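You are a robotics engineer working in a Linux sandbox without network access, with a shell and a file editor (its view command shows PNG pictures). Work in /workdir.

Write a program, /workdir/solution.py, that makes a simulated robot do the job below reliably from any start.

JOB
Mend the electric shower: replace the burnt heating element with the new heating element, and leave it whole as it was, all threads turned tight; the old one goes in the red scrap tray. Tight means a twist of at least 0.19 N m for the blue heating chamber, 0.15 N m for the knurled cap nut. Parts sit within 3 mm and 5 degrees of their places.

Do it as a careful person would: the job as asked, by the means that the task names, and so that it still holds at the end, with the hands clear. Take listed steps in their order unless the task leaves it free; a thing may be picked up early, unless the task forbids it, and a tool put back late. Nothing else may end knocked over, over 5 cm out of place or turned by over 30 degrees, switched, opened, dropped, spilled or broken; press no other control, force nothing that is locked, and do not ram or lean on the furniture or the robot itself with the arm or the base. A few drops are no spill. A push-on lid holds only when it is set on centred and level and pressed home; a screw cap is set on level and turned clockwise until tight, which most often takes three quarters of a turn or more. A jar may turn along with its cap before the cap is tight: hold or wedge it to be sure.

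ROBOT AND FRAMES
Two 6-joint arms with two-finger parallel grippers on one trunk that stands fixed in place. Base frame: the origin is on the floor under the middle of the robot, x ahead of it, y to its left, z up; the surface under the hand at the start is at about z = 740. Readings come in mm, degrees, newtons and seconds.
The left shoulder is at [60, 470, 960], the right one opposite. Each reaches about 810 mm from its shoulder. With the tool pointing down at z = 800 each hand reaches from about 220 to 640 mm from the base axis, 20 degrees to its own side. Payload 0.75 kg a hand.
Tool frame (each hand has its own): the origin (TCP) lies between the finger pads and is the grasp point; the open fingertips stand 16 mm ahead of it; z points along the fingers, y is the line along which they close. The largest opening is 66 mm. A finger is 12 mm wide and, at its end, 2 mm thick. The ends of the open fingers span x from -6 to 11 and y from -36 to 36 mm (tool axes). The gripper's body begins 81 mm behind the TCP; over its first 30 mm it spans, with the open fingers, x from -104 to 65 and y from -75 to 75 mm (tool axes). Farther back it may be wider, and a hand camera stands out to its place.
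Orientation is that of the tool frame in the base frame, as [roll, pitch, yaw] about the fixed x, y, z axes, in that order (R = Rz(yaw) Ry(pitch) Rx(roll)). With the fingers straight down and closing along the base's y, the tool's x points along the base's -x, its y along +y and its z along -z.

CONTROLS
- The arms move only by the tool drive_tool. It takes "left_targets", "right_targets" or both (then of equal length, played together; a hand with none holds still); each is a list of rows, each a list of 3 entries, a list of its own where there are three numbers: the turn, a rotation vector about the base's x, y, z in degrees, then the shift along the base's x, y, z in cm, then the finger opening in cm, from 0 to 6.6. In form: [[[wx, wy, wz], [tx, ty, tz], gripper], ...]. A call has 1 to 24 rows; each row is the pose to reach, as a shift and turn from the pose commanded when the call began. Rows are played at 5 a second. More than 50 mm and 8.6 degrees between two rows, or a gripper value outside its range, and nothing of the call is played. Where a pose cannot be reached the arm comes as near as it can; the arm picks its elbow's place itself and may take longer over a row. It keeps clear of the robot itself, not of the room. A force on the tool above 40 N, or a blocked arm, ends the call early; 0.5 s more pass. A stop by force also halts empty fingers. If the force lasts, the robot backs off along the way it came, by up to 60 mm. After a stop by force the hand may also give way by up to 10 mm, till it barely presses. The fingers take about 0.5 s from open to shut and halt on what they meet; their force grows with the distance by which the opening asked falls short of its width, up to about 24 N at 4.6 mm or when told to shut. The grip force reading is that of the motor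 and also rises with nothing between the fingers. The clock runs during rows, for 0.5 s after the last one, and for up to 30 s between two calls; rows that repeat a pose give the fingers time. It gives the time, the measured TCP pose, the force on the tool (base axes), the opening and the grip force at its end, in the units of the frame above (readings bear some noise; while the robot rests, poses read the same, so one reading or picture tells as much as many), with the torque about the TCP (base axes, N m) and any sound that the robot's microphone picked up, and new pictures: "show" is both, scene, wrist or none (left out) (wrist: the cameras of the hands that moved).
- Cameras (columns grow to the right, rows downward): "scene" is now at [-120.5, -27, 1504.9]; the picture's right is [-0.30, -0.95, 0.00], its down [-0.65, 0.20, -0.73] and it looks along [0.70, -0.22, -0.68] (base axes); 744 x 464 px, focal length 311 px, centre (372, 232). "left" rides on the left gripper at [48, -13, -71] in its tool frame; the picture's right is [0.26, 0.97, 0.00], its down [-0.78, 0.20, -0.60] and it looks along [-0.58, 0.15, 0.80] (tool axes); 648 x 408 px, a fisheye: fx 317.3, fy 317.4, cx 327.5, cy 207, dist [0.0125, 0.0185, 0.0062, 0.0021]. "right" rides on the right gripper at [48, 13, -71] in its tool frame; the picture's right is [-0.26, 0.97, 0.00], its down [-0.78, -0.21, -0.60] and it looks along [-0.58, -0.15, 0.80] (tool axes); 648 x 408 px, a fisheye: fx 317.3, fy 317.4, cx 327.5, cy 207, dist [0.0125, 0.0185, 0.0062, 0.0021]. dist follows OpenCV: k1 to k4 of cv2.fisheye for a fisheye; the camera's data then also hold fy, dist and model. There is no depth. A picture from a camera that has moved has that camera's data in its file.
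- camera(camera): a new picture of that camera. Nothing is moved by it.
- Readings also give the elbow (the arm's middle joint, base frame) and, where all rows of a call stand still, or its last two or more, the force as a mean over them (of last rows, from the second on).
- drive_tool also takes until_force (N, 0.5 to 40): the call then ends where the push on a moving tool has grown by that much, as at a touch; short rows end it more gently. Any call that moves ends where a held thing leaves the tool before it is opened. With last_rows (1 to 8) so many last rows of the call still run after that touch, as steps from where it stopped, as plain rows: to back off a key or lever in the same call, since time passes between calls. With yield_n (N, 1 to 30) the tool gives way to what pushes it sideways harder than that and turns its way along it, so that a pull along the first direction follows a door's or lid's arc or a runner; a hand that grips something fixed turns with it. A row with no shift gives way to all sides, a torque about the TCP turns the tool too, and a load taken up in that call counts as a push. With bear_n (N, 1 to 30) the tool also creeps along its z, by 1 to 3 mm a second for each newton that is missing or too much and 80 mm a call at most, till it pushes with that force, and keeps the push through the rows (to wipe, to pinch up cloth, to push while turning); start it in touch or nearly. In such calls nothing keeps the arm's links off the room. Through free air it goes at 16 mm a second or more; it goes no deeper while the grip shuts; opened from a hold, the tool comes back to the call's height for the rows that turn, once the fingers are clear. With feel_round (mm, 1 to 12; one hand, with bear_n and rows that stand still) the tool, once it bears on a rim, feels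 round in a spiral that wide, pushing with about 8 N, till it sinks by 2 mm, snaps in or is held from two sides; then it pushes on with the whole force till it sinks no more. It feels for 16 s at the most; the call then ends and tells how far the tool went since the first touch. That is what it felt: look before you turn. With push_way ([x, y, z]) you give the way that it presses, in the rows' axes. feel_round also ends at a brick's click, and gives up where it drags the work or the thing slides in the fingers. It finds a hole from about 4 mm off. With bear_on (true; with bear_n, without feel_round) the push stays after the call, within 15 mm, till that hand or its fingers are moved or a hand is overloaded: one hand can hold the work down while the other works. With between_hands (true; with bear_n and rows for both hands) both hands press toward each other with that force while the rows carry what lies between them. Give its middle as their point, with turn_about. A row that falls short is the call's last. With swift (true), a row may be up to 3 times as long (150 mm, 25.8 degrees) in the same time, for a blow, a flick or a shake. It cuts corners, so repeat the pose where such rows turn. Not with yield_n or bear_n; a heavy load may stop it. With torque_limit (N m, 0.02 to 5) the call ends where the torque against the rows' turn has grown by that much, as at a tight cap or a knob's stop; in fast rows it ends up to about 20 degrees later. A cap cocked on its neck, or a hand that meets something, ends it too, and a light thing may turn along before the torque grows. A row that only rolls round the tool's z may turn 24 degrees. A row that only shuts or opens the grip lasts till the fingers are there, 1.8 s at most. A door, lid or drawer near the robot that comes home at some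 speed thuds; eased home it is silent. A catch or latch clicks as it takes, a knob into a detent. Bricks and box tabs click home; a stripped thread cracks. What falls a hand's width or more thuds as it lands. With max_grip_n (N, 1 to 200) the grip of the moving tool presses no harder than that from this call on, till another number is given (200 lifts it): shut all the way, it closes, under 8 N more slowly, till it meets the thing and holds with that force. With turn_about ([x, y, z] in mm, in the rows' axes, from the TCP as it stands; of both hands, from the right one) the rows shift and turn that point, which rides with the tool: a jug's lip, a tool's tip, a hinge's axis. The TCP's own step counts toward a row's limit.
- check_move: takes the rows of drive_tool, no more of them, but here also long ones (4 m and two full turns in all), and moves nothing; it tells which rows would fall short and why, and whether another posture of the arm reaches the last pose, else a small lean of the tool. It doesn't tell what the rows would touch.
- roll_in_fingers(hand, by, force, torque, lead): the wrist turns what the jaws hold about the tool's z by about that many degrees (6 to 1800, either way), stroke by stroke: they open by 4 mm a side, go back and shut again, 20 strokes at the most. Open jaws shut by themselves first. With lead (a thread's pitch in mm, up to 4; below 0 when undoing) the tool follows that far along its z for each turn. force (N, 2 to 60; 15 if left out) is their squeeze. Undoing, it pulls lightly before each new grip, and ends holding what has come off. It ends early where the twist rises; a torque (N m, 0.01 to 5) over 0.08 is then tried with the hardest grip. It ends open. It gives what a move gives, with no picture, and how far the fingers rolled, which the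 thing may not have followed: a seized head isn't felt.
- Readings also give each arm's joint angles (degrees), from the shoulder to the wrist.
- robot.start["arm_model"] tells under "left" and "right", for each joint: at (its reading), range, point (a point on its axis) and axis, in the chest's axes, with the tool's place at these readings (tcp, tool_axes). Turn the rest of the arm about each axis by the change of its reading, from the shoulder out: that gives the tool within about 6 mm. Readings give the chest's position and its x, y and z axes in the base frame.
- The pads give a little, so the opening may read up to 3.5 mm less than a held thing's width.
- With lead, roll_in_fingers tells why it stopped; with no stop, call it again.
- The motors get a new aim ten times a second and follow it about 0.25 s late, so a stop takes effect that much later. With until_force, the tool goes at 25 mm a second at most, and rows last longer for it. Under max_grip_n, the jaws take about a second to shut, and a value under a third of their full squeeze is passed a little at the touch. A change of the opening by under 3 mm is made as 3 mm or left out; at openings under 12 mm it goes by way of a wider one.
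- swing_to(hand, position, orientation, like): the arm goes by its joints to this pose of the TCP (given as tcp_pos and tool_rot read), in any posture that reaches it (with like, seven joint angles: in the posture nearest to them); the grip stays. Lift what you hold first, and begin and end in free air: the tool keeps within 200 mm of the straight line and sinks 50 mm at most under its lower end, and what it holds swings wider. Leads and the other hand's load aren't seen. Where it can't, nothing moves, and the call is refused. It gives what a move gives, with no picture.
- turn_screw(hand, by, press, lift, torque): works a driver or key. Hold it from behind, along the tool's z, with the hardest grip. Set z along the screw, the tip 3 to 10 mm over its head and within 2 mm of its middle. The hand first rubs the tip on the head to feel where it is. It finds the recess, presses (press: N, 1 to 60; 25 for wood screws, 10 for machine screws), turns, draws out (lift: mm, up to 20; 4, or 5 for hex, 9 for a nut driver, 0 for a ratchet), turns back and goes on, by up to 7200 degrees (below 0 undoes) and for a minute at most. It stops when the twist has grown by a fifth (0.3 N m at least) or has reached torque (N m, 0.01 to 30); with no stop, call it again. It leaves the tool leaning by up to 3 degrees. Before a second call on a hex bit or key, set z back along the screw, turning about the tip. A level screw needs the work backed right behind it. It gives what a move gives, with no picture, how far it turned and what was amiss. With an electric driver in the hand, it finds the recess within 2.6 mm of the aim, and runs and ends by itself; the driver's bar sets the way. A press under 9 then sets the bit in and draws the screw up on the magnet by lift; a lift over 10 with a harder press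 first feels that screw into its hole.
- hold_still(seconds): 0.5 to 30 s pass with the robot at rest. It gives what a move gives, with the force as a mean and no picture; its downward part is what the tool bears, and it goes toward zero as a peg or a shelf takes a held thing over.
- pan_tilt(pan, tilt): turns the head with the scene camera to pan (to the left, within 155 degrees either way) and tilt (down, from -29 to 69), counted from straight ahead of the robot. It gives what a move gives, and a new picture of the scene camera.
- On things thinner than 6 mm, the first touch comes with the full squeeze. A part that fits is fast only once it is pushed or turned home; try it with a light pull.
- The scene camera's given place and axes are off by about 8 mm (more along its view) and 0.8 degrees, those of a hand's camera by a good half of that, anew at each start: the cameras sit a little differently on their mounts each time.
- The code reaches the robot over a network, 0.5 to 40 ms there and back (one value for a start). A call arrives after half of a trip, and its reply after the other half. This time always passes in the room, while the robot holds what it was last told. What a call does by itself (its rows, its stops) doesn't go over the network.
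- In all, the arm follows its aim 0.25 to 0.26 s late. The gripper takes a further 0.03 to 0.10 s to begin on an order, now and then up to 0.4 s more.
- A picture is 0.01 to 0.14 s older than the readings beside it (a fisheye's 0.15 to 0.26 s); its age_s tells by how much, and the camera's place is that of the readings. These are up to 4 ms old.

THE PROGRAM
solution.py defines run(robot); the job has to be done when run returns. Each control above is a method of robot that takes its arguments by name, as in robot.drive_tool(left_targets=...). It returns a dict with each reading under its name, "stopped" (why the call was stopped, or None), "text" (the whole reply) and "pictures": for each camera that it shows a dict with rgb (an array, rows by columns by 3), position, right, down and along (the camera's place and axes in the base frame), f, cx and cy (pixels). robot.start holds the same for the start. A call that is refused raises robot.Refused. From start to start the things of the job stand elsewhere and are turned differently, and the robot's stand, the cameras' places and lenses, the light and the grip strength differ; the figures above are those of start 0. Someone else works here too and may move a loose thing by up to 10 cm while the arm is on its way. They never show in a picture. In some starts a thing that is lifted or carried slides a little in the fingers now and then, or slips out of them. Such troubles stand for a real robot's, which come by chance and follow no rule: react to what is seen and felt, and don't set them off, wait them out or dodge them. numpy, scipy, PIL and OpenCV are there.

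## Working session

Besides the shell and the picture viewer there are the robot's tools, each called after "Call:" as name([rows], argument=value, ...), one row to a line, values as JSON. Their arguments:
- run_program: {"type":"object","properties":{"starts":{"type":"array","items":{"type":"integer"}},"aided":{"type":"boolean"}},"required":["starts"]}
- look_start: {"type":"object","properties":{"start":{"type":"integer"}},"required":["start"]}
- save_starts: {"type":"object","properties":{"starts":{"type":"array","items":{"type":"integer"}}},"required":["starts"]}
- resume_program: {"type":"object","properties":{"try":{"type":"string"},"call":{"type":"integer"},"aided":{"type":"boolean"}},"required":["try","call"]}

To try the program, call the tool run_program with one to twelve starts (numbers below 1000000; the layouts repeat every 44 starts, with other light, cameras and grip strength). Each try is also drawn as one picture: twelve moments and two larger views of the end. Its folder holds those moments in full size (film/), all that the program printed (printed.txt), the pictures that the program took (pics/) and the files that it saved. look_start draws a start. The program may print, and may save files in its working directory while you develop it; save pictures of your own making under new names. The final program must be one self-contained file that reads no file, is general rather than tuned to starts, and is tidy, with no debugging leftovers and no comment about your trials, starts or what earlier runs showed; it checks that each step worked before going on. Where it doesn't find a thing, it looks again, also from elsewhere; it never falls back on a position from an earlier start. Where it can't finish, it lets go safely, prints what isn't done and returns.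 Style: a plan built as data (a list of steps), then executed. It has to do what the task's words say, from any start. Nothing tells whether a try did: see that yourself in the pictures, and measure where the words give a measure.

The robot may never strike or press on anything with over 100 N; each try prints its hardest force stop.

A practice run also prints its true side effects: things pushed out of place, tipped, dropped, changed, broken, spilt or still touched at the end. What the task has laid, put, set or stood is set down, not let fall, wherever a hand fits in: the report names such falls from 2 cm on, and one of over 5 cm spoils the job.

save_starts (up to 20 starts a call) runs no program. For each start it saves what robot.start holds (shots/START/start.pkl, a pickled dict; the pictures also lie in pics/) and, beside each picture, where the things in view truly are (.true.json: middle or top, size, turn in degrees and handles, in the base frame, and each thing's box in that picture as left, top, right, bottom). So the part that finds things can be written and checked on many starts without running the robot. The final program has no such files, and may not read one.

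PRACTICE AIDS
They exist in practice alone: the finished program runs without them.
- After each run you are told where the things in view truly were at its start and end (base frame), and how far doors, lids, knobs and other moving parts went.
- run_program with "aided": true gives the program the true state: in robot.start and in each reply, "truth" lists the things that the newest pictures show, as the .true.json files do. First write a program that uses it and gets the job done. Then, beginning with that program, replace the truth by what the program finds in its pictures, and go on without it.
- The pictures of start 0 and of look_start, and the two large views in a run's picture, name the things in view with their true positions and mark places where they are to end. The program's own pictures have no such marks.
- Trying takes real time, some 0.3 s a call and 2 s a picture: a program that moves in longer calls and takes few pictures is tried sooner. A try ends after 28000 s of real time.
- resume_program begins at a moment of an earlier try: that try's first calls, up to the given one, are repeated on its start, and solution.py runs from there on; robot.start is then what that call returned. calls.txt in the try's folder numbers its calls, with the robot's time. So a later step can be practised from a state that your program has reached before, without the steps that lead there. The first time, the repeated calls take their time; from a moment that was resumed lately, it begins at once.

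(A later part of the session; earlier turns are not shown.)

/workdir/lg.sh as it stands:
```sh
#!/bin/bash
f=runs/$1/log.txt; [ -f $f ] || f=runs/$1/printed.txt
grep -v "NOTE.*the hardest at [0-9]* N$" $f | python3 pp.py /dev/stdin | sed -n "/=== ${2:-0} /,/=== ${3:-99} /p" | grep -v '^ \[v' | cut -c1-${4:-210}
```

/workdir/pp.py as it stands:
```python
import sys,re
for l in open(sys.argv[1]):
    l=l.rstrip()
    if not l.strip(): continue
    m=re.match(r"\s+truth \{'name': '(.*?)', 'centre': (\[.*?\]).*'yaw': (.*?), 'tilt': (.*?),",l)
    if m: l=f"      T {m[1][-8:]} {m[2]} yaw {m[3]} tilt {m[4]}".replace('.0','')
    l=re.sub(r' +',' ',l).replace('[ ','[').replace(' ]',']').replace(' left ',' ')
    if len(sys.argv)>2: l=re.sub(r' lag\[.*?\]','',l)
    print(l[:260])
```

```bash
cd /workdir; ./lg.sh 030_start65 9 10 190 | grep -v '^tray' | head -70
```

```text
=== 9 plug in the new element: call 269 t=None cpu=30
 sight new element [(0.67, 1.0), (0.65, 1.0), (0.54, 1.0)] p[467.64 225.55 741.09] z[0. -0. 1.] yaw91.2
 gripped [-0.27 -0.11 0.86] t=457.5 p[469.4 225.38 784.95] tilt[-0.46 0.27] F[-0.3 0.8 0.5] T[-0.05 -0.07 0.01] w16.5
 sight new element [(0.66, 1.0)] p[473.89 93.27 829.52] z[0.01 -0.02 1.] yaw91.1
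 hold changed by [-0.32 0.82 -0. 1.59 0.59 1.01]
trouble INJECT new element [1. 0. 68.]
 NOTE 476.1 heard: snap
 over [476.31 94.27 831.89] t=476.1 p[476.7 94.46 846.12] tilt[0.5 -1.38] F[0. 1.8 15.3] T[0.17 0.1 0.] w16.5
 on 831.9 t=477.5 p[476.64 94.33 845.12] tilt[0.44 -1.42] F[-2.3 4.7 19.3] T[0.2 0.11 0.02] w16.7
 sight new element [(0.59, 1.0)] p[474.41 93.44 800.87] z[0.02 -0. 1.] yaw88.9
 hold changed by [-0.95 -0.44 -0.14 0.14 1.62 -1.43]
 NOTE 495.1 the tool went since the first touch: [0.4, -0.2, -1.4]
 felt t=495.1 p[476.64 93.98 843.72] tilt[-0.8 0.3] F[-1.2 5.8 3.9] T[-0.14 -0.14 0.09] w16.4
 sight new element [(0.56, 1.0)] p[474.26 93.3 799.59] z[0. -0. 1.] yaw88.5
 sight new element [(0.68, 0.9), (0.66, 1.0), (0.59, 1.0), (0.57, 0.96), (0.55, 0.91)] p[492. 92.46 800.69] z[-0.43 0.01 0.9] yaw90.4
 hold changed by [1.37 -0.3 -0.31 -0.24 -2.01 -0.91]
 over [476.16 95.01 832.31] t=506.4 p[475.51 94.01 846.16] tilt[0.04 -0.43] F[-12.3 12.4 14.6] T[0.3 0.3 0.03] w16.4
 on 832.3 t=507.7 p[478.27 94.33 841.05] tilt[0.3 -1.85] F[-8.3 7. 19.4] T[0.37 0.19 0.02] w16.7
 sight new element [(0.57, 1.0)] p[476.03 93.32 796.72] z[0.01 0.01 1.] yaw88.4
 hold changed by [-1.19 0.56 0.07 0.15 1.03 -1.37]
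 NOTE 525.3 the tool went since the first touch: [-0.1, 0.3, -1.2]
 felt t=525.3 p[477.54 94.66 839.97] tilt[1.01 -1.94] F[5.9 -6.2 5.6] T[0.19 -0.03 0.16] w16.7
 sight new element [(0.56, 1.0)] p[469.25 93.24 803.82] z[-0.02 -0.02 1.] yaw88.0
 sight new element [(0.58, 0.92), (0.57, 0.92), (0.56, 0.95), (0.56, 0.99), (0.55, 0.95)] p[476.37 93.38 797.95] z[-0.39 -0.02 0.92] yaw88.3
 hold changed by [2.3 -0.74 -0.13 0.7 -2.86 0.02]
 NOTE 529.1 stopped in row 2 (left hand): the held thing the tool; the commanded pose is now the measured one
trouble (plug in the new element): the new element slipped from the fingers
patches [(array([624., 100.]), 2.6, array([-0.02, -0.02, -0.02])), (array([274., 72.]), 4.07, array([-0.47, -0.57, -0.67])), (array([276., 108.]), 4.11, array([-0.51, -0.6 , -0.72]))]
 sight new element [(0.35, 0.02), (0.25, -0.11), (0.23, -0.11), (0.23, 0.02), (0.22, -0.11)] p[634.99 107.79 747.27] z[-1. -0. 0.02] yaw-90.0
 sight new element [(0.39, 0.45), (0.37, 0.68), (0.35, 1.0), (0.35, 0.7), (0.35, -0.1)] p[657.06 75.09 762.8] z[-0.42 0.79 0.45] yaw127.4
patches [(array([620., 100.]), 2.52, array([-0.03, -0.04, -0.04])), (array([276., 72.]), 4.07, array([-0.52, -0.61, -0.72])), (array([274., -4.]), 4.17, array([-0.51, -0.61, -0.72]))]
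 sight new element [(0.31, 1.0), (0.3, 0.02), (0.29, 1.0), (0.26, -0.11), (0.23, -0.11)] p[612.05 99.95 740.27] z[-0. -0. 1.] yaw96.3
 sight new element [(0.41, 0.73), (0.37, 0.91), (0.36, 0.72), (0.36, 0.76), (0.36, 0.9)] p[642.12 100.76 743.7] z[-0.14 0.67 0.73] yaw79.8
 sight new element [(0.42, 1.0), (0.36, 1.0), (0.34, 0.9), (0.33, 0.81), (0.3, 0.89)] p[477.56 90.23 779.94] z[-0.02 0. 1.] yaw110.7
 sight new element [(0.38, -0.11), (0.32, 0.02), (0.3, 0.02), (0.29, -0.11), (0.29, -0.11)] p[418.81 121.23 756.22] z[0.94 0.33 -0.11] yaw-160.9
 sight new element [(0.28, -0.08), (0.26, 0.01), (0.22, 0.89), (0.21, 1.0), (0.2, 0.7)] p[469.49 87.43 755.48] z[0.11 0.99 -0.08] yaw-105.3
 sight new element [(0.36, 0.02), (0.35, 0.02), (0.34, -0.11), (0.33, 0.02), (0.31, -0.11)] p[469.17 70.59 748.4] z[1. 0.08 0.02] yaw94.7
 sight new element [(0.3, 0.72), (0.29, -0.12), (0.28, 1.0), (0.28, 0.37), (0.28, 0.72)] p[501.93 66.38 744.35] z[-0.33 0.61 0.72] yaw117.1
 sight new element [(0.34, 0.02), (0.31, 0.02), (0.3, 1.0), (0.29, -0.11), (0.27, 1.0)] p[445.65 86.19 749.25] z[-1. -0.02 0.02] yaw-88.9
 sight new element [(0.34, 0.93), (0.33, 0.93), (0.32, 0.91), (0.32, 0.42), (0.31, 0.34)] p[432.29 78.11 740.35] z[-0.36 -0.13 0.93] yaw-71.0
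 sight new element [(0.36, 1.0), (0.36, -0.11), (0.35, 0.02), (0.35, 1.0), (0.34, -0.11)] p[532.78 119.37 740.09] z[-0. -0. 1.] yaw110.3
 sight new element [(0.35, 1.0), (0.35, 1.0), (0.35, 1.0), (0.35, 1.0), (0.34, 0.75)] p[533.53 160.4 731.23] z[0.02 0.05 1.] yaw-0.0
 sight new element [(0.31, 0.02), (0.29, 0.02), (0.27, -0.11), (0.27, 1.0), (0.26, 1.0)] p[390.01 124.12 748.31] z[0.93 -0.37 0.02] yaw68.5
 sight new element [(0.39, -0.26), (0.37, -0.26), (0.35, 1.0), (0.34, -0.05), (0.34, 0.67)] p[446.29 163.25 758.58] z[-0.96 -0.04 -0.26] yaw-18.1
 sight new element [(0.48, -0.11), (0.35, 0.02), (0.34, 1.0), (0.32, -0.11), (0.32, 1.0)] p[554.44 64.61 755.25] z[-0.32 0.94 -0.11] yaw-71.2
 sight new element [(0.42, 0.94), (0.38, 0.92), (0.38, 0.9), (0.38, 0.46), (0.36, 1.0)] p[534.1 93.22 731.44] z[-0.06 0.34 0.94] yaw-179.2
 sight new element [(0.33, 1.0), (0.31, 1.0), (0.3, 0.02), (0.28, -0.11), (0.24, -0.11)] p[554.74 82.67 740.11] z[0. -0. 1.] yaw81.9
 sight new element [(0.33, -0.12), (0.31, 0.96), (0.31, 1.0), (0.3, 1.0), (0.27, 0.77)] p[514.97 26.16 755.41] z[0.99 -0.01 -0.12] yaw151.0
 sight new element [(0.42, 1.0), (0.38, 0.02), (0.36, -0.11), (0.34, 1.0), (0.34, 0.02)] p[535.88 141.06 739.75] z[0.01 0. 1.] yaw-0.8
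 sight new element [(0.38, 0.33), (0.38, 1.0), (0.35, -0.04), (0.35, 0.0), (0.35, 0.06)] p[531.76 120.3 755.2] z[-0.06 0.94 0.33] yaw-174.5
 sight new element [(0.75, 1.0), (0.72, 1.0), (0.64, 1.0), (0.59, 1.0), (0.52, -0.11)] p[465.12 -73.64 741.49] z[0. -0. 1.] yaw19.4
 sight new element [(0.39, 1.0), (0.37, 0.02), (0.37, 1.0), (0.37, 0.02), (0.36, -0.11)] p[454.87 -63.59 742.22] z[0. -0. 1.] yaw40.7
 sight new element [(0.48, -0.26), (0.47, 1.0), (0.46, 0.55), (0.44, 0.89), (0.42, -0.06)] p[476.52 -81.83 756.59] z[-0.8 0.54 -0.26] yaw-43.7
 sight new element [(0.31, 0.02), (0.28, 0.02), (0.24, -0.11), (0.22, -0.11), (0.22, 1.0)] p[527.2 208.95 747.65] z[0.71 0.71 0.02] yaw135.1
 sight new element [(0.4, 0.89), (0.38, 0.88), (0.37, 1.0), (0.36, 1.0), (0.34, 0.38)] p[549.56 226.22 729.53] z[-0.37 -0.26 0.89] yaw-54.2
 sight new element [(0.67, 1.0), (0.63, 1.0), (0.58, 1.0), (0.56, 1.0), (0.51, -0.11)] p[465.85 -73.44 741.5] z[0. -0. 1.] yaw20.0
 choose new element 32.7 ('left', 0, 'p[466.47 -74.26 785.42] z[0.29 -0.41 -0.87] yaw125.0', 37)
 sight new element [(0.66, 1.0), (0.64, 1.0), (0.63, 1.0)] p[464.71 -72.93 742.35] z[0. 0. 1.] yaw19.8
 gripped [-0.48 0.24 -1.17] t=896.1 p[464.79 -73.43 785.09] tilt[16.36 -23.44] F[1.4 -2.2 1.] T[-0.07 -0.01 -0.05] w16.2
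 sight new element [(0.63, 1.0)] p[458.12 229.03 773.91] z[-0.01 -0.01 1.] yaw-99.5
 hold changed by [0.83 0.22 1. 0.61 -0.97 0.37]
 set down [455.44 228.18 781.76] True t=909.2 p[455.88 227.03 781.76] tilt[-29.55 -2.79] F[-2. 0.5 9.] T[0.12 0.15 0.02] w16.2
 sight new element [(0.68, 1.0), (0.66, 1.0), (0.45, 1.0)] p[456.88 227.31 739.44] z[-0. 0. 1.] yaw-100.3
 gripped [-0.02 -0.48 -0.99] t=924.2 p[458.74 226.56 781.45] tilt[0.17 -0.15] F[0.5 0. 0.2] T[0.02 0.02 -0.02] w16.4
 sight new element [(0.75, 1.0)] p[474.83 93.58 832.84] z[-0.01 -0.01 1.] yaw-90.0
 hold changed by [0.27 0.25 -0.36 0.63 0.06 -0.2]
trouble (plug in the new element): the arm was stopped in row 4 (left hand): the force on the tool changed by as much as was asked; the commanded pose now lies on the row's line, as far alon
 sight new element [(0.72, 1.0)] p[457.75 224.3 773.53] z[0. 0.08 1.] yaw-0.3
 hold changed by [-0.54 -2.99 0.82 -4.37 0.48 -0.13]
trouble INJECT new element [-19. 132. -1.]
```

```bash
cd /workdir && ./lg.sh 030_start62 8 9 190 | grep -v '^tray' | head -30; echo; ./lg.sh 030_start58 12 13 190 | grep -v '^tray' | head -14
```

```text
=== 8 put the burnt element in the scrap tray: call 211 t=None cpu=14
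 choose burnt element 129.2 ('left', 120, 'p[481.22 151.79 831.] z[0. 0. -1.] yaw-179.2', 37)
 sight burnt element [(0.82, 1.0), (0.82, 1.0), (0.81, 1.0)] p[479.61 151.49 787.18] z[-0. -0. 1.] yaw90.8
 gripped [-0.84 -0.27 0.6] t=384.7 p[480.73 151.18 830.78] tilt[-0.35 -0.03] F[0.8 -1.3 0.] T[-0.11 0.16 0.01] w16.4
 NOTE 386.5 heard: pop
trouble INJECT burnt element [-44. -35. 111.]
trouble (put the burnt element in the scrap tray): the burnt element slipped from the fingers
patches [(array([274., -24.]), 3.48, array([0.01, -0.06, -0.19])), (array([280., -142.]), 3.51, array([0.03, -0.02, -0.14])), (array([270., -220.]), 3.95, array([-0.01, -0.06, -0.18]))]
patches [(array([280., -142.]), 3.61, array([0.02, -0.02, -0.17])), (array([272., -220.]), 4.02, array([-0.03, -0.07, -0.21])), (array([666., 810.]), 5.01, array([-0.15, -0.09, -0.09]))]
 sight burnt element [(0.7, 0.14), (0.69, 0.13), (0.59, -0.13), (0.58, -0.1), (0.5, 0.91)] p[446.73 121.17 801.56] z[0.7 0.7 0.14] yaw69.1
 choose burnt element 299.1 ('left', 120, 'p[466.18 140.67 804.99] z[-0.35 -0.35 -0.87] yaw45.1', 36.0)
 sight burnt element [(0.78, 0.14), (0.76, 0.14), (0.63, 0.14)] p[445.82 120.95 801.96] z[0.7 0.7 0.14] yaw68.9
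trouble (put the burnt element in the scrap tray): the fingers missed the burnt element
patches [(array([292., -222.]), 3.45, array([0.01, -0.03, -0.17])), (array([276., -26.]), 3.53, array([0. , -0.06, -0.19])), (array([280., -142.]), 3.62, array([0.02, -0.03, -0.16]))]
patches [(array([282., -142.]), 3.52, array([0.04, -0.01, -0.13])), (array([270., -220.]), 4.11, array([-0.01, -0.06, -0.2])), (array([736., 792.]), 4.84, array([0. , 0.06, 0.07]))]
 sight burnt element [(0.71, 0.13), (0.61, -0.13), (0.59, -0.13), (0.54, 0.02), (0.51, 0.9)] p[446.69 121.43 802.13] z[0.7 0.7 0.13] yaw69.7
 choose burnt element inf None
trouble (put the burnt element in the scrap tray): no hand gets the burnt element to the tray
 choose burnt element inf None
trouble (put the burnt element in the scrap tray): no hand gets the burnt element to the tray
 choose burnt element inf None
trouble (put the burnt element in the scrap tray): no hand gets the burnt element to the tray
 choose burnt element inf None
trouble (put the burnt element in the scrap tray): no hand gets the burnt element to the tray
 choose burnt element inf None
trouble (put the burnt element in the scrap tray): no hand gets the burnt element to the tray
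 choose burnt element inf None
trouble (put the burnt element in the scrap tray): no hand gets the burnt element to the tray
not done: put the burnt element in the scrap tray; plug in the new element; screw on the heating chamber; set on the spray plate; screw on the cap nut; take the hands clear

=== 12 screw on the cap nut: call 447 t=None cpu=23
 sight cap nut [(0.78, 1.0)] p[396.68 225.97 740.11] z[0. -0. 1.] yaw-80.0
 gripped [0.27 -0.03 0.] t=687.1 p[396.96 225.92 759.61] tilt[0.08 0.15] F[0.7 -0.2 -0.2] T[-0.03 0.03 0.02] w34.8
 NOTE 692.1 heard: thud, thud | stopped in row 12 (left hand): the held thing the tool; the commanded pose is now the measured one
 NOTE 692.8 heard: thud
trouble (screw on the cap nut): the cap nut slipped from the fingers
patches [(array([264., -66.]), 4.38, array([-0.39, -0.55, -0.66])), (array([268., -264.]), 4.46, array([-0.34, -0.48, -0.59])), (array([266., -290.]), 4.49, array([-0.28, -0.43, -0.54]))]
patches [(array([262., -82.]), 4.41, array([-0.41, -0.58, -0.71])), (array([266., -290.]), 4.51, array([-0.29, -0.44, -0.55])), (array([266., -260.]), 4.58, array([-0.34, -0.5 , -0.6]))]
 sight cap nut [(0.34, -1.0), (0.29, -1.0), (0.29, 0.91), (0.24, 0.95), (0.23, 0.93)] p[456.95 91.75 890.35] z[-0.02 0.02 -1.] yaw180.0
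 sight cap nut [(0.42, 0.01), (0.36, 0.0), (0.35, 0.0), (0.31, -0.0), (0.19, 1.0)] p[451. 117.45 758.88] z[-0.28 0.96 0.01] yaw106.6
 sight cap nut [(0.46, 0.7), (0.42, 0.7), (0.39, 0.8), (0.39, 0.03), (0.38, 0.68)] p[470.88 129.45 745.96] z[-0.07 -0.71 0.7] yaw-79.3
 sight cap nut [(0.53, -0.0), (0.39, -0.0), (0.35, 0.0), (0.29, -0.0), (0.21, 1.0)] p[393.98 148.1 757.5] z[1. -0.04 -0.] yaw177.9
 sight cap nut [(0.42, 0.89), (0.42, 0.9), (0.41, 0.91), (0.39, 0.04), (0.38, 0.89)] p[431.3 128.5 746.28] z[0.33 -0.32 0.89] yaw-40.0
 sight cap nut [(0.45, 0.0), (0.43, -0.0), (0.38, -0.0), (0.35, -0.0), (0.3, 1.0)] p[531.41 119.95 758.6] z[-0.97 -0.22 0.] yaw-164.9
```

```bash
cd /workdir && ls && cat mk.sh && wc -l src/* && ls runs | tail -5
```

```text
e1.py
e2.py
e3.py
e4.py
e5.py
e6.py
e7.py
ed.py
ex2.py
ex3.py
feat.pkl
inj.py
lg.sh
m.png
m0.png
m1.png
m2.png
meas.pkl
mk.sh
o1.txt
o2.txt
old
pics
pp.py
runs
shots
sights.pkl
solution.py
src
start0
t1.py
t10.py
t11.py
t12.py
t13.py
t14.py
t15.py
t16.py
t17.py
t18.py
t19.py
t2.py
t20.py
t21.py
t22.py
t23.py
t24.py
t25.py
t26.py
t26h.py
t27.py
t28.py
t29.py
t3.py
t5.py
t6.py
t7.py
t8.py
t9.py
t_scene.py
tools.py
tr.sh
#!/bin/bash
# mk.sh [state file to resume from]
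cat src/[a-z]_*.py src/dbg.py > solution.py
[ -n "$1" ] && echo "RESUME = '/workdir/$1'" >> solution.py
python3 -c "import ast;ast.parse(open('solution.py').read())"
  158 src/a_geom.py
  308 src/b_arm.py
   84 src/c_plate.py
  150 src/d_shapes.py
   73 src/dbg.py
  219 src/e_bench.py
  200 src/f_parts.py
  438 src/g_hands.py
  390 src/h_job.py
 2020 total
030_start63
030_start65
030_start66
030_start67
030_start85
```

```bash
cd /workdir && cat src/h_job.py
```

```text
# ---------------------------------------------------------------- the job

STROKE_END = 160.0
# Height over the plate's holes, roll, outward lean and sideways lean of the tool.
PLATE_VIEWS = ((95, 0, 0, 0), (80, -75, 0, 0), (80, 0, 0, 18), (80, 0, 15, 0), (80, 0, 0, -18), (80, 75, 0, 0),
               (70, 0, 0, 0), (120, 0, 25, 0), (120, 50, 0, 0), (120, -50, 0, 0))


class Job(Hands):
    """The steps of the repair. Each starts from whatever state the parts are in, so it can be repeated."""

    def __init__(self, robot):
        self.nut = Nut("cap nut", NUT, tone=(-0.1, 0, 0.05))
        self.plate = Plate("spray plate", PLATE, tone=(0.3, 0.45, 0.55))
        self.chamber = Chamber("heating chamber", CHAMBER, tone=(-0.3, 0.15, 0.45))
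        self.burnt = Element("burnt element", ELEMENT, tone=(-0.5, -0.45, -0.4))
        self.new = Element("new element", ELEMENT, tone=(0.12, 0.2, 0.23))
        super().__init__(robot, [self.burnt, self.new, self.chamber, self.plate, self.nut])

    # ---- getting to know the bench

    def place_shower(self, pose):
        self.base.pose = self.socket.pose = pose
        for part in (self.burnt, self.chamber, self.plate, self.nut):
            part.pose, part.fitted = self.seat_of(part), True

    def find_the_shower(self):
        self.clear_hands()
        for pan, tilt in ((8, 54), (30, 56), (-15, 50)):
            view = self.scene(self.robot.pan_tilt(pan=pan, tilt=tilt))
            pose = find_shower(view)
            if pose is not None:
                self.place_shower(pose)
                self.tray.pose = find_tray(view)
                self.bench.read(view)
                return
        raise Trouble("the shower is not in sight")

    def plate_view(self, arm, holes, height, roll, lean, side):
        """Tool pose for a look at the plate; from afar it leans more, rolled round so that its camera looks down."""
        for extra in (0, 15, 30, 42):
            rolled = np.copysign(150 - 0.6 * abs(roll), roll + side) if extra > 15 else roll
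            tool = arm.facing(holes[:3, 3] + height * UP, rolled, lean + extra)
            tool[:3, :3] = turn(side * level(heading(tool[:3, 3] - arm.shoulder))) @ tool[:3, :3]
            if norm(gap(tool, arm.within_reach(tool, 8))[:2]) < 95:
                break
        return arm.within_reach(tool, 8)

    def calibrate_on_plate(self, arm):
        """Look at the plate from several sides and fit the errors of an arm to that; gives the plate's pose or None."""
        plate, sightings = self.plate, []
        holes = plate.pose @ plate.holes
        for attitude in PLATE_VIEWS:
            tool = self.plate_view(arm, holes, *attitude)
            if len(sightings) < 7 and self.rate(arm, tool, OPEN, back=0 * UP) < np.inf:
                self.reach_out(arm, tool)
                view = arm.look()
                pose = plate.sight([view], [holes @ inv(plate.holes)], 24 if sightings else 36, None).pose
                if pose is not None:
                    sightings.append((view, inv(view.pose) @ pose @ plate.holes))
                if pose is not None and len(sightings) == 1:
                    holes = frame(rot_z(heading(pose[:, 0])), np.r_[(pose @ plate.holes)[:2, 3], holes[2, 3]])
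        return calibrate(arm, sightings, holes) @ inv(plate.holes) if len(sightings) >= 4 else None

    def measure_the_shower(self):
        """The plate's holes place the shower exactly and calibrate the left arm."""
        pose = self.calibrate_on_plate(self.left)
        if pose is None:
            raise Trouble("the spray plate cannot be made out")
        self.plate.yaw, shift = heading(pose[:, 0]), (pose[:3, 3] - self.base.pose[:3, 3]) * [1, 1, 0]
        print("shower at", desc(pose), "shift", shift)  # DEBUG
        self.scene_shift += shift
        self.place_shower(shifted(self.base.pose, shift))
        self.survey()

    def match_the_right_arm(self):
        """Where the right hand can see the plate too, calibrate it so that it agrees with the left."""
        pose = self.calibrate_on_plate(self.right)
        if pose is not None:
            self.right.stand = self.plate.pose @ inv(pose)
            print("right stand", desc(self.right.stand), gap(pose, self.plate.pose))  # DEBUG

    # ---- taking apart

    def set_aside(self, part, may_wait=False):
        """Get a part, from the shower or wherever it is, to stand where the left hand can take it from above."""
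        left, right = self.arms
        from_above = self.cheapest_grip(left, part, part.grips()[::2])
        for _ in range(7):
            if part.pose is None:
                self.find(part)
            if part.fitted and part.pitch:
                self.unscrew(part)
                self.set_down(Route(0, left, (), True, later=from_above), part.opening)
                continue
            if part.pose[2, 2] > 0.99 and not self.over_shower(part, part.pose) and from_above(part.pose) < np.inf:
                return
            raising, flat = part.raising_grips(), part.flat_grips()
            to_raise, to_shift = (self.cheapest_grip(left, part, grips)
                                  for grips in (raising, sorted(flat, key=lambda grip: grip.cost)[:2]))
            routes = [Route(0, left, raising, True, later=from_above),
                      Route(25, left, flat, False, later=to_raise),
                      Route(30, right, [] if part.lying else raising, True, later=from_above),
                      Route(45, right, flat, False, later=lambda pose: min(to_raise(pose), 25 + to_shift(pose)))]
            if not self.transfer(part, routes):
                if may_wait:
                    return
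                if not part.fitted:
                    part.pose = None
                raise Trouble(f"no hand can get at the {part.name}")
        raise Trouble(f"the {part.name} will not stand")

    def regrip(self, part, angle):
        """Open, wind the wrist to an angle, and take the part on its thread again."""
        arm = self.left
        tool = arm.wound(carry(part.pose, [0, 0, part.grip]), angle)
        arm.grip(part.opening)
        if norm(gap(arm.pose, tool)[:3]) > 12:
            self.reach_out(arm, raised(tool, HOVER))
            arm.settle(arm.within_reach(raised(tool, HOVER)), 1.5, 4)
            self.come_down(arm, tool, 1.8, 2.2)
        else:
            arm.roll(angle)
            self.check(arm)
            arm.settle(tool, 1.8, 2.2)
        self.shut_on(arm, part, part.width)

    def comes_off(self, part):
        """A light pull on the part that the left hand grips on its thread."""
        arm = self.left
        start = arm.pose
        pull = np.clip(norm((start[:3, 3] - arm.shoulder)[:2]) / 45, 6.5, 11)
        arm.follow(arm.line(raised(start, pull), 4), free=False)
        rise = arm.pose[2, 3] - start[2, 3]
        st(arm, f"   pulled {rise:.1f}")  # DEBUG
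        if arm.width < 6:
            arm.load = None
            part.lose(self.seat_of(part))
            raise Trouble(f"the {part.name} slipped from the fingers")
        if not arm.stopped and rise > 3.5 and rise + arm.force[2] > -2:
            return True
        arm.relax()
        return False

    def unscrew(self, part):
        """Turn a part off its thread and lift it clear."""
        arm, rise = self.left, part.pitch * 2 * STROKE_END / 360
        for _ in range(part.turns + 5):
            self.regrip(part, -STROKE_END)
            hold = inv(arm.pose) @ part.pose
            arm.roll(STROKE_END, sink=-rise)
            self.check(arm)
            to_go = self.seat_of(part)[2, 3] + part.pitch * part.turns - part.pose[2, 3] - rise
            part.pose = raised(part.pose, rise + min(0, to_go))
            if to_go < part.pitch and self.comes_off(part):
                part.pose = arm.pose @ hold
                self.take_hold(arm, part)
                self.lift(arm)
                return
        raise Trouble(f"the {part.name} does not come off")

    def note_the_socket(self):
        """The burnt element shows how the pins stand."""
        arm, part, yaws = self.left, self.burnt, []
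        for roll in (0, 80, -80):
            self.reach_out(arm, arm.facing(part.pose[:3, 3] + 85 * UP, roll))
            pose = part.sight_at_rest(arm.look(), [part.swung(yaw) for yaw in range(0, 180, 6)], 1.5, 0.3)
            yaws += [] if pose is None else [heading(pose[:, 0])]
            for yaw in yaws[:-1]:
                if abs(wrap(yaws[-1] - yaw, 180)) < 6:
                    part.yaw = self.new.yaw = yaw + wrap(yaws[-1] - yaw, 180) / 2
                    part.pose = self.seat_of(part)
                    return
        raise Trouble("the burnt element cannot be made out")

    def in_tray(self, part):
        return self.tray.pose is not None and distance_to(TRAY_HOLLOW, carry(inv(self.tray.pose), part.middle())) < -3

    def scrap(self, part):
        """Put a part in the tray, and see that it lies there."""
        left, right = self.arms
        for _ in range(5):
            if part.pose is None:
                self.find(part)
            if self.in_tray(part):
                part.lose()
                view = self.look_for(part, np.r_[part.last_seen[:2], BENCH + TRAY_FLOOR], 18, SURE)
                if view is None:
                    raise Trouble(f"the {part.name} is not where it was put")
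                if not self.place_tray(view):
                    self.survey()
                if self.in_tray(part):
                    return
            if self.tray.pose is None:
                self.survey()
            if self.tray.pose is None:
                raise Trouble("the tray is not in sight")
            grips, standing = (part.flat_grips(), False) if part.lying else (part.grips((0, 15, 30, 45, 55)), True)
            routes = [Route(0, left, grips, standing, True),
                      Route(60, right, [] if part.fitted else grips, standing, True),
                      Route(120, left, grips, standing, later=self.cheapest_grip(right, part, grips[:48:5]))]
            if not self.transfer(part, routes):
                raise Trouble(f"no hand gets the {part.name} to the tray")
        raise Trouble(f"the {part.name} does not stay in the tray")

    # ---- putting together

    def aligned(self, part, seat, hold):
        """Tool pose that has a part, held so, on a seat; for a thread, upright and wound back."""
        if not part.pitch:
            return seat @ inv(hold)
        tool = self.left.wound(seat[:3, 3], STROKE_END)
        return shifted(tool, seat[:3, 3] - (tool @ hold)[:3, 3])

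    def fetch(self, part):
        """Take up a part and bring it over its seat; gives the seat, turned as suits the hand."""
        arm, options = self.left, [(np.inf, None, None)]
        self.set_aside(part)
        for grip, yaw in product(part.grips(), (0, 180) if part is self.new else (0,)):
            seat = self.seat_of(part) @ frame(rot_z(yaw))
            tool = self.aligned(part, seat, grip.hold)
            cost = self.rate_grip(arm, part, part.pose, grip) + self.rate(arm, tool, grip.opening, [part], 0 * UP)
            if cost < np.inf:
                options.append((cost + abs(arm.solve(tool)[5] - arm.solve(part.pose @ grip.tool)[5]) / 25, grip, seat))
        _, grip, seat = cheapest(options)
        if grip is None:
            raise Trouble(f"the {part.name} cannot be brought to the shower")
        self.pick_up(arm, part, grip)
        self.reach_out(arm, raised(self.aligned(part, seat, part.hold), self.above_shower() - seat[2, 3]))
        return seat

    def set_on(self, part):
        """Fetch a part and lower it onto its seat, or the start of its thread; the hand keeps hold of it."""
        arm, seat, threaded = self.left, self.fetch(part), part.pitch * part.turns

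        def is_on():
            return (arm.pose @ part.hold)[2, 3] < seat[2, 3] + threaded + 3.5 and arm.width > 6

        for _ in range(3):
            if not self.measure_hold(arm) or slope(part.hold) > (4 if part.pitch else 12):
                raise Trouble(f"the {part.name} lies askew in the fingers")
            tool = self.aligned(part, seat, part.hold)
            arm.settle(arm.within_reach(raised(tool, arm.pose[2, 3] - tool[2, 3])), 1.5, 4, 3)
            self.move(arm, raised(tool, part.meets + 9), step=5, until_force=10)
            arm.settle(raised(tool, part.meets + 3.5), 0.6, 2.2)
            st(arm, f"   over {tool[:3, 3]}")  # DEBUG
            arm.lower(raised(tool, threaded), part.meets - threaded, 6)
            st(arm, f"   on {tool[2, 3] + threaded:.1f}")  # DEBUG
            if not is_on():
                self.measure_hold(arm)
            if not is_on():
                arm.play([arm.command] * 3, bear_n=8, feel_round=3)
                st(arm, f"   felt")  # DEBUG
            if is_on():
                return
            self.move(arm, raised(tool, part.meets + 16), step=6)
        raise Trouble(f"the {part.name} does not go on")

    def leave(self, part):
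        """Let go of a part that is home and rise clear; if it does not sit right, take it off again."""
        arm, seat = self.left, self.seat_of(part)
        self.let_go(arm, part, part.opening, seat)
        part.fitted = True
        self.move(arm, arm.wound(seat[:3, 3] + (part.grip + HOVER + 5) * UP, arm.joints[5]), step=12)

        def sits_right():
            return pose is not None and np.abs(pose[:3, 3] - seat[:3, 3]).max() < 2.5 and slope(pose) < 3.5

        view = arm.look()
        pose = part.sight([view], [seat], 0, [2, 2, 3, 2, 2, 4]).pose
        print("   seated?", None if pose is None else gap(seat, pose))  # DEBUG
        if not sits_right():
            views = self.second_view(part, part.middle(), view)
            pose = part.sight(views, [seat, raised(seat, 5)], 6, [2, 2, 3, 4, 4, 4]).pose
            print("   seated??", None if pose is None else gap(seat, pose))  # DEBUG
        if pose is None:
            part.lose()
            raise Trouble(f"the {part.name} is not to be seen in its place")
        if not sits_right():
            part.pose = pose
            self.set_aside(part)
            raise Trouble(f"the {part.name} did not sit right")

    def plug_in(self, part):
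        arm = self.left
        arm.snapped = False
        self.set_on(part)
        arm.bear(24)
        if not arm.snapped:
            arm.bear(32)
        st(arm, f"   pressed {arm.snapped}")  # DEBUG
        if not arm.snapped:
            raise Trouble(f"the {part.name} does not snap in")
        self.leave(part)

    def lay_on(self, part):
        self.set_on(part)
        self.leave(part)

    def tighten(self, part):
        """Turn on in small steps till the twist is there; tells whether it came before the wrist's end."""
        arm = self.left
        for _ in range(20):
            if arm.joints[5] < 3 - STROKE_END:
                break
            arm.roll(arm.command[5] - 2.5)
            st(arm, f"   tighten {arm.joints[5]:.1f}")  # DEBUG
            if arm.torque[2] > part.tight:
                return True
        return False

    def screw_on(self, part):
        """Screw a part on, briskly while its thread is known to have turns to go, and tighten it."""
        arm, seat = self.left, self.seat_of(part)
        if part.pose is None:
            self.find(part)
        if part.fitted:
            height, brisk = part.pose[2, 3] - seat[2, 3], 0
            self.regrip(part, STROKE_END)
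            self.take_hold(arm, part)
        else:
            height, brisk = part.pitch * part.turns, part.turns * 360 - 50
            self.set_on(part)
        arm.bear(5)
        for stroke in range(part.turns + 6):
            if stroke:
                self.regrip(part, STROKE_END)
            start = arm.joints[5]
            for end, step in ((np.clip(start - brisk, -STROKE_END, start), 22), (-STROKE_END, 8), (-STROKE_END, 8)):
                if arm.joints[5] - end > 5 and not (arm.stopped and arm.joints[5] < start - 1):
                    arm.roll(end, step, part.pitch * (arm.joints[5] - end) / 360, torque_limit=0.15)
            st(arm, f"   stroke to {arm.joints[5]:.1f}")  # DEBUG
            tight = bool(arm.stopped) and self.tighten(part)
            if tight:
                print("   turns left", (brisk + 50 - start + arm.joints[5]) / 360)  # DEBUG
                self.leave(part)
                return
            height, brisk = height - part.pitch * (start - arm.joints[5]) / 360, brisk - (start - arm.joints[5])
            if not stroke and self.comes_off(part):
                raise Trouble(f"the {part.name} did not catch its thread")
            arm.load, part.pose, part.fitted = None, raised(seat, max(0, height)), True
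        self.set_aside(part)
        raise Trouble(f"the {part.name} does not come tight")

    def clear_hands(self):
        for arm in self.arms:
            self.park(arm)


def attempt(job, title, step, details):
    """Try a step a few times, with the hands freed after each failure; tells whether it worked."""
    for _ in range(8):
        try:
            step(*details)
            return True
        except (Trouble, job.robot.Refused) as trouble:
            print(f"trouble ({title}): {trouble}")
            job.recover()
    return False


def run(robot):
    robot = Proxy(robot)  # DEBUG
    job = Job(robot)
    plan = [
        ("find the shower", job.find_the_shower, ()),
        ("measure the shower", job.measure_the_shower, ()),
        ("match the right arm to the left", job.match_the_right_arm, ()),
        ("stand the new element ready", job.set_aside, (job.new, True)),
        ("take off the cap nut", job.set_aside, (job.nut,)),
        ("take off the spray plate", job.set_aside, (job.plate,)),
        ("take off the heating chamber", job.set_aside, (job.chamber,)),
        ("see how the burnt element sits", job.note_the_socket, ()),
        ("put the burnt element in the scrap tray", job.scrap, (job.burnt,)),
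        ("plug in the new element", job.plug_in, (job.new,)),
        ("screw on the heating chamber", job.screw_on, (job.chamber,)),
        ("set on the spray plate", job.lay_on, (job.plate,)),
        ("screw on the cap nut", job.screw_on, (job.nut,)),
        ("take the hands clear", job.clear_hands, ()),
    ]
    first = resume(job, robot)  # DEBUG
    for number, (title, step, details) in enumerate(plan):
        if number < first: continue  # DEBUG
        if checkpoint(job, robot, number, title): return  # DEBUG
        if not attempt(job, title, step, details):
            print("not done:", "; ".join(title for title, _, _ in plan[number:]))
            attempt(job, *plan[-1])
            return
        print("done:", title)
    print(SPENT)  # DEBUG
```

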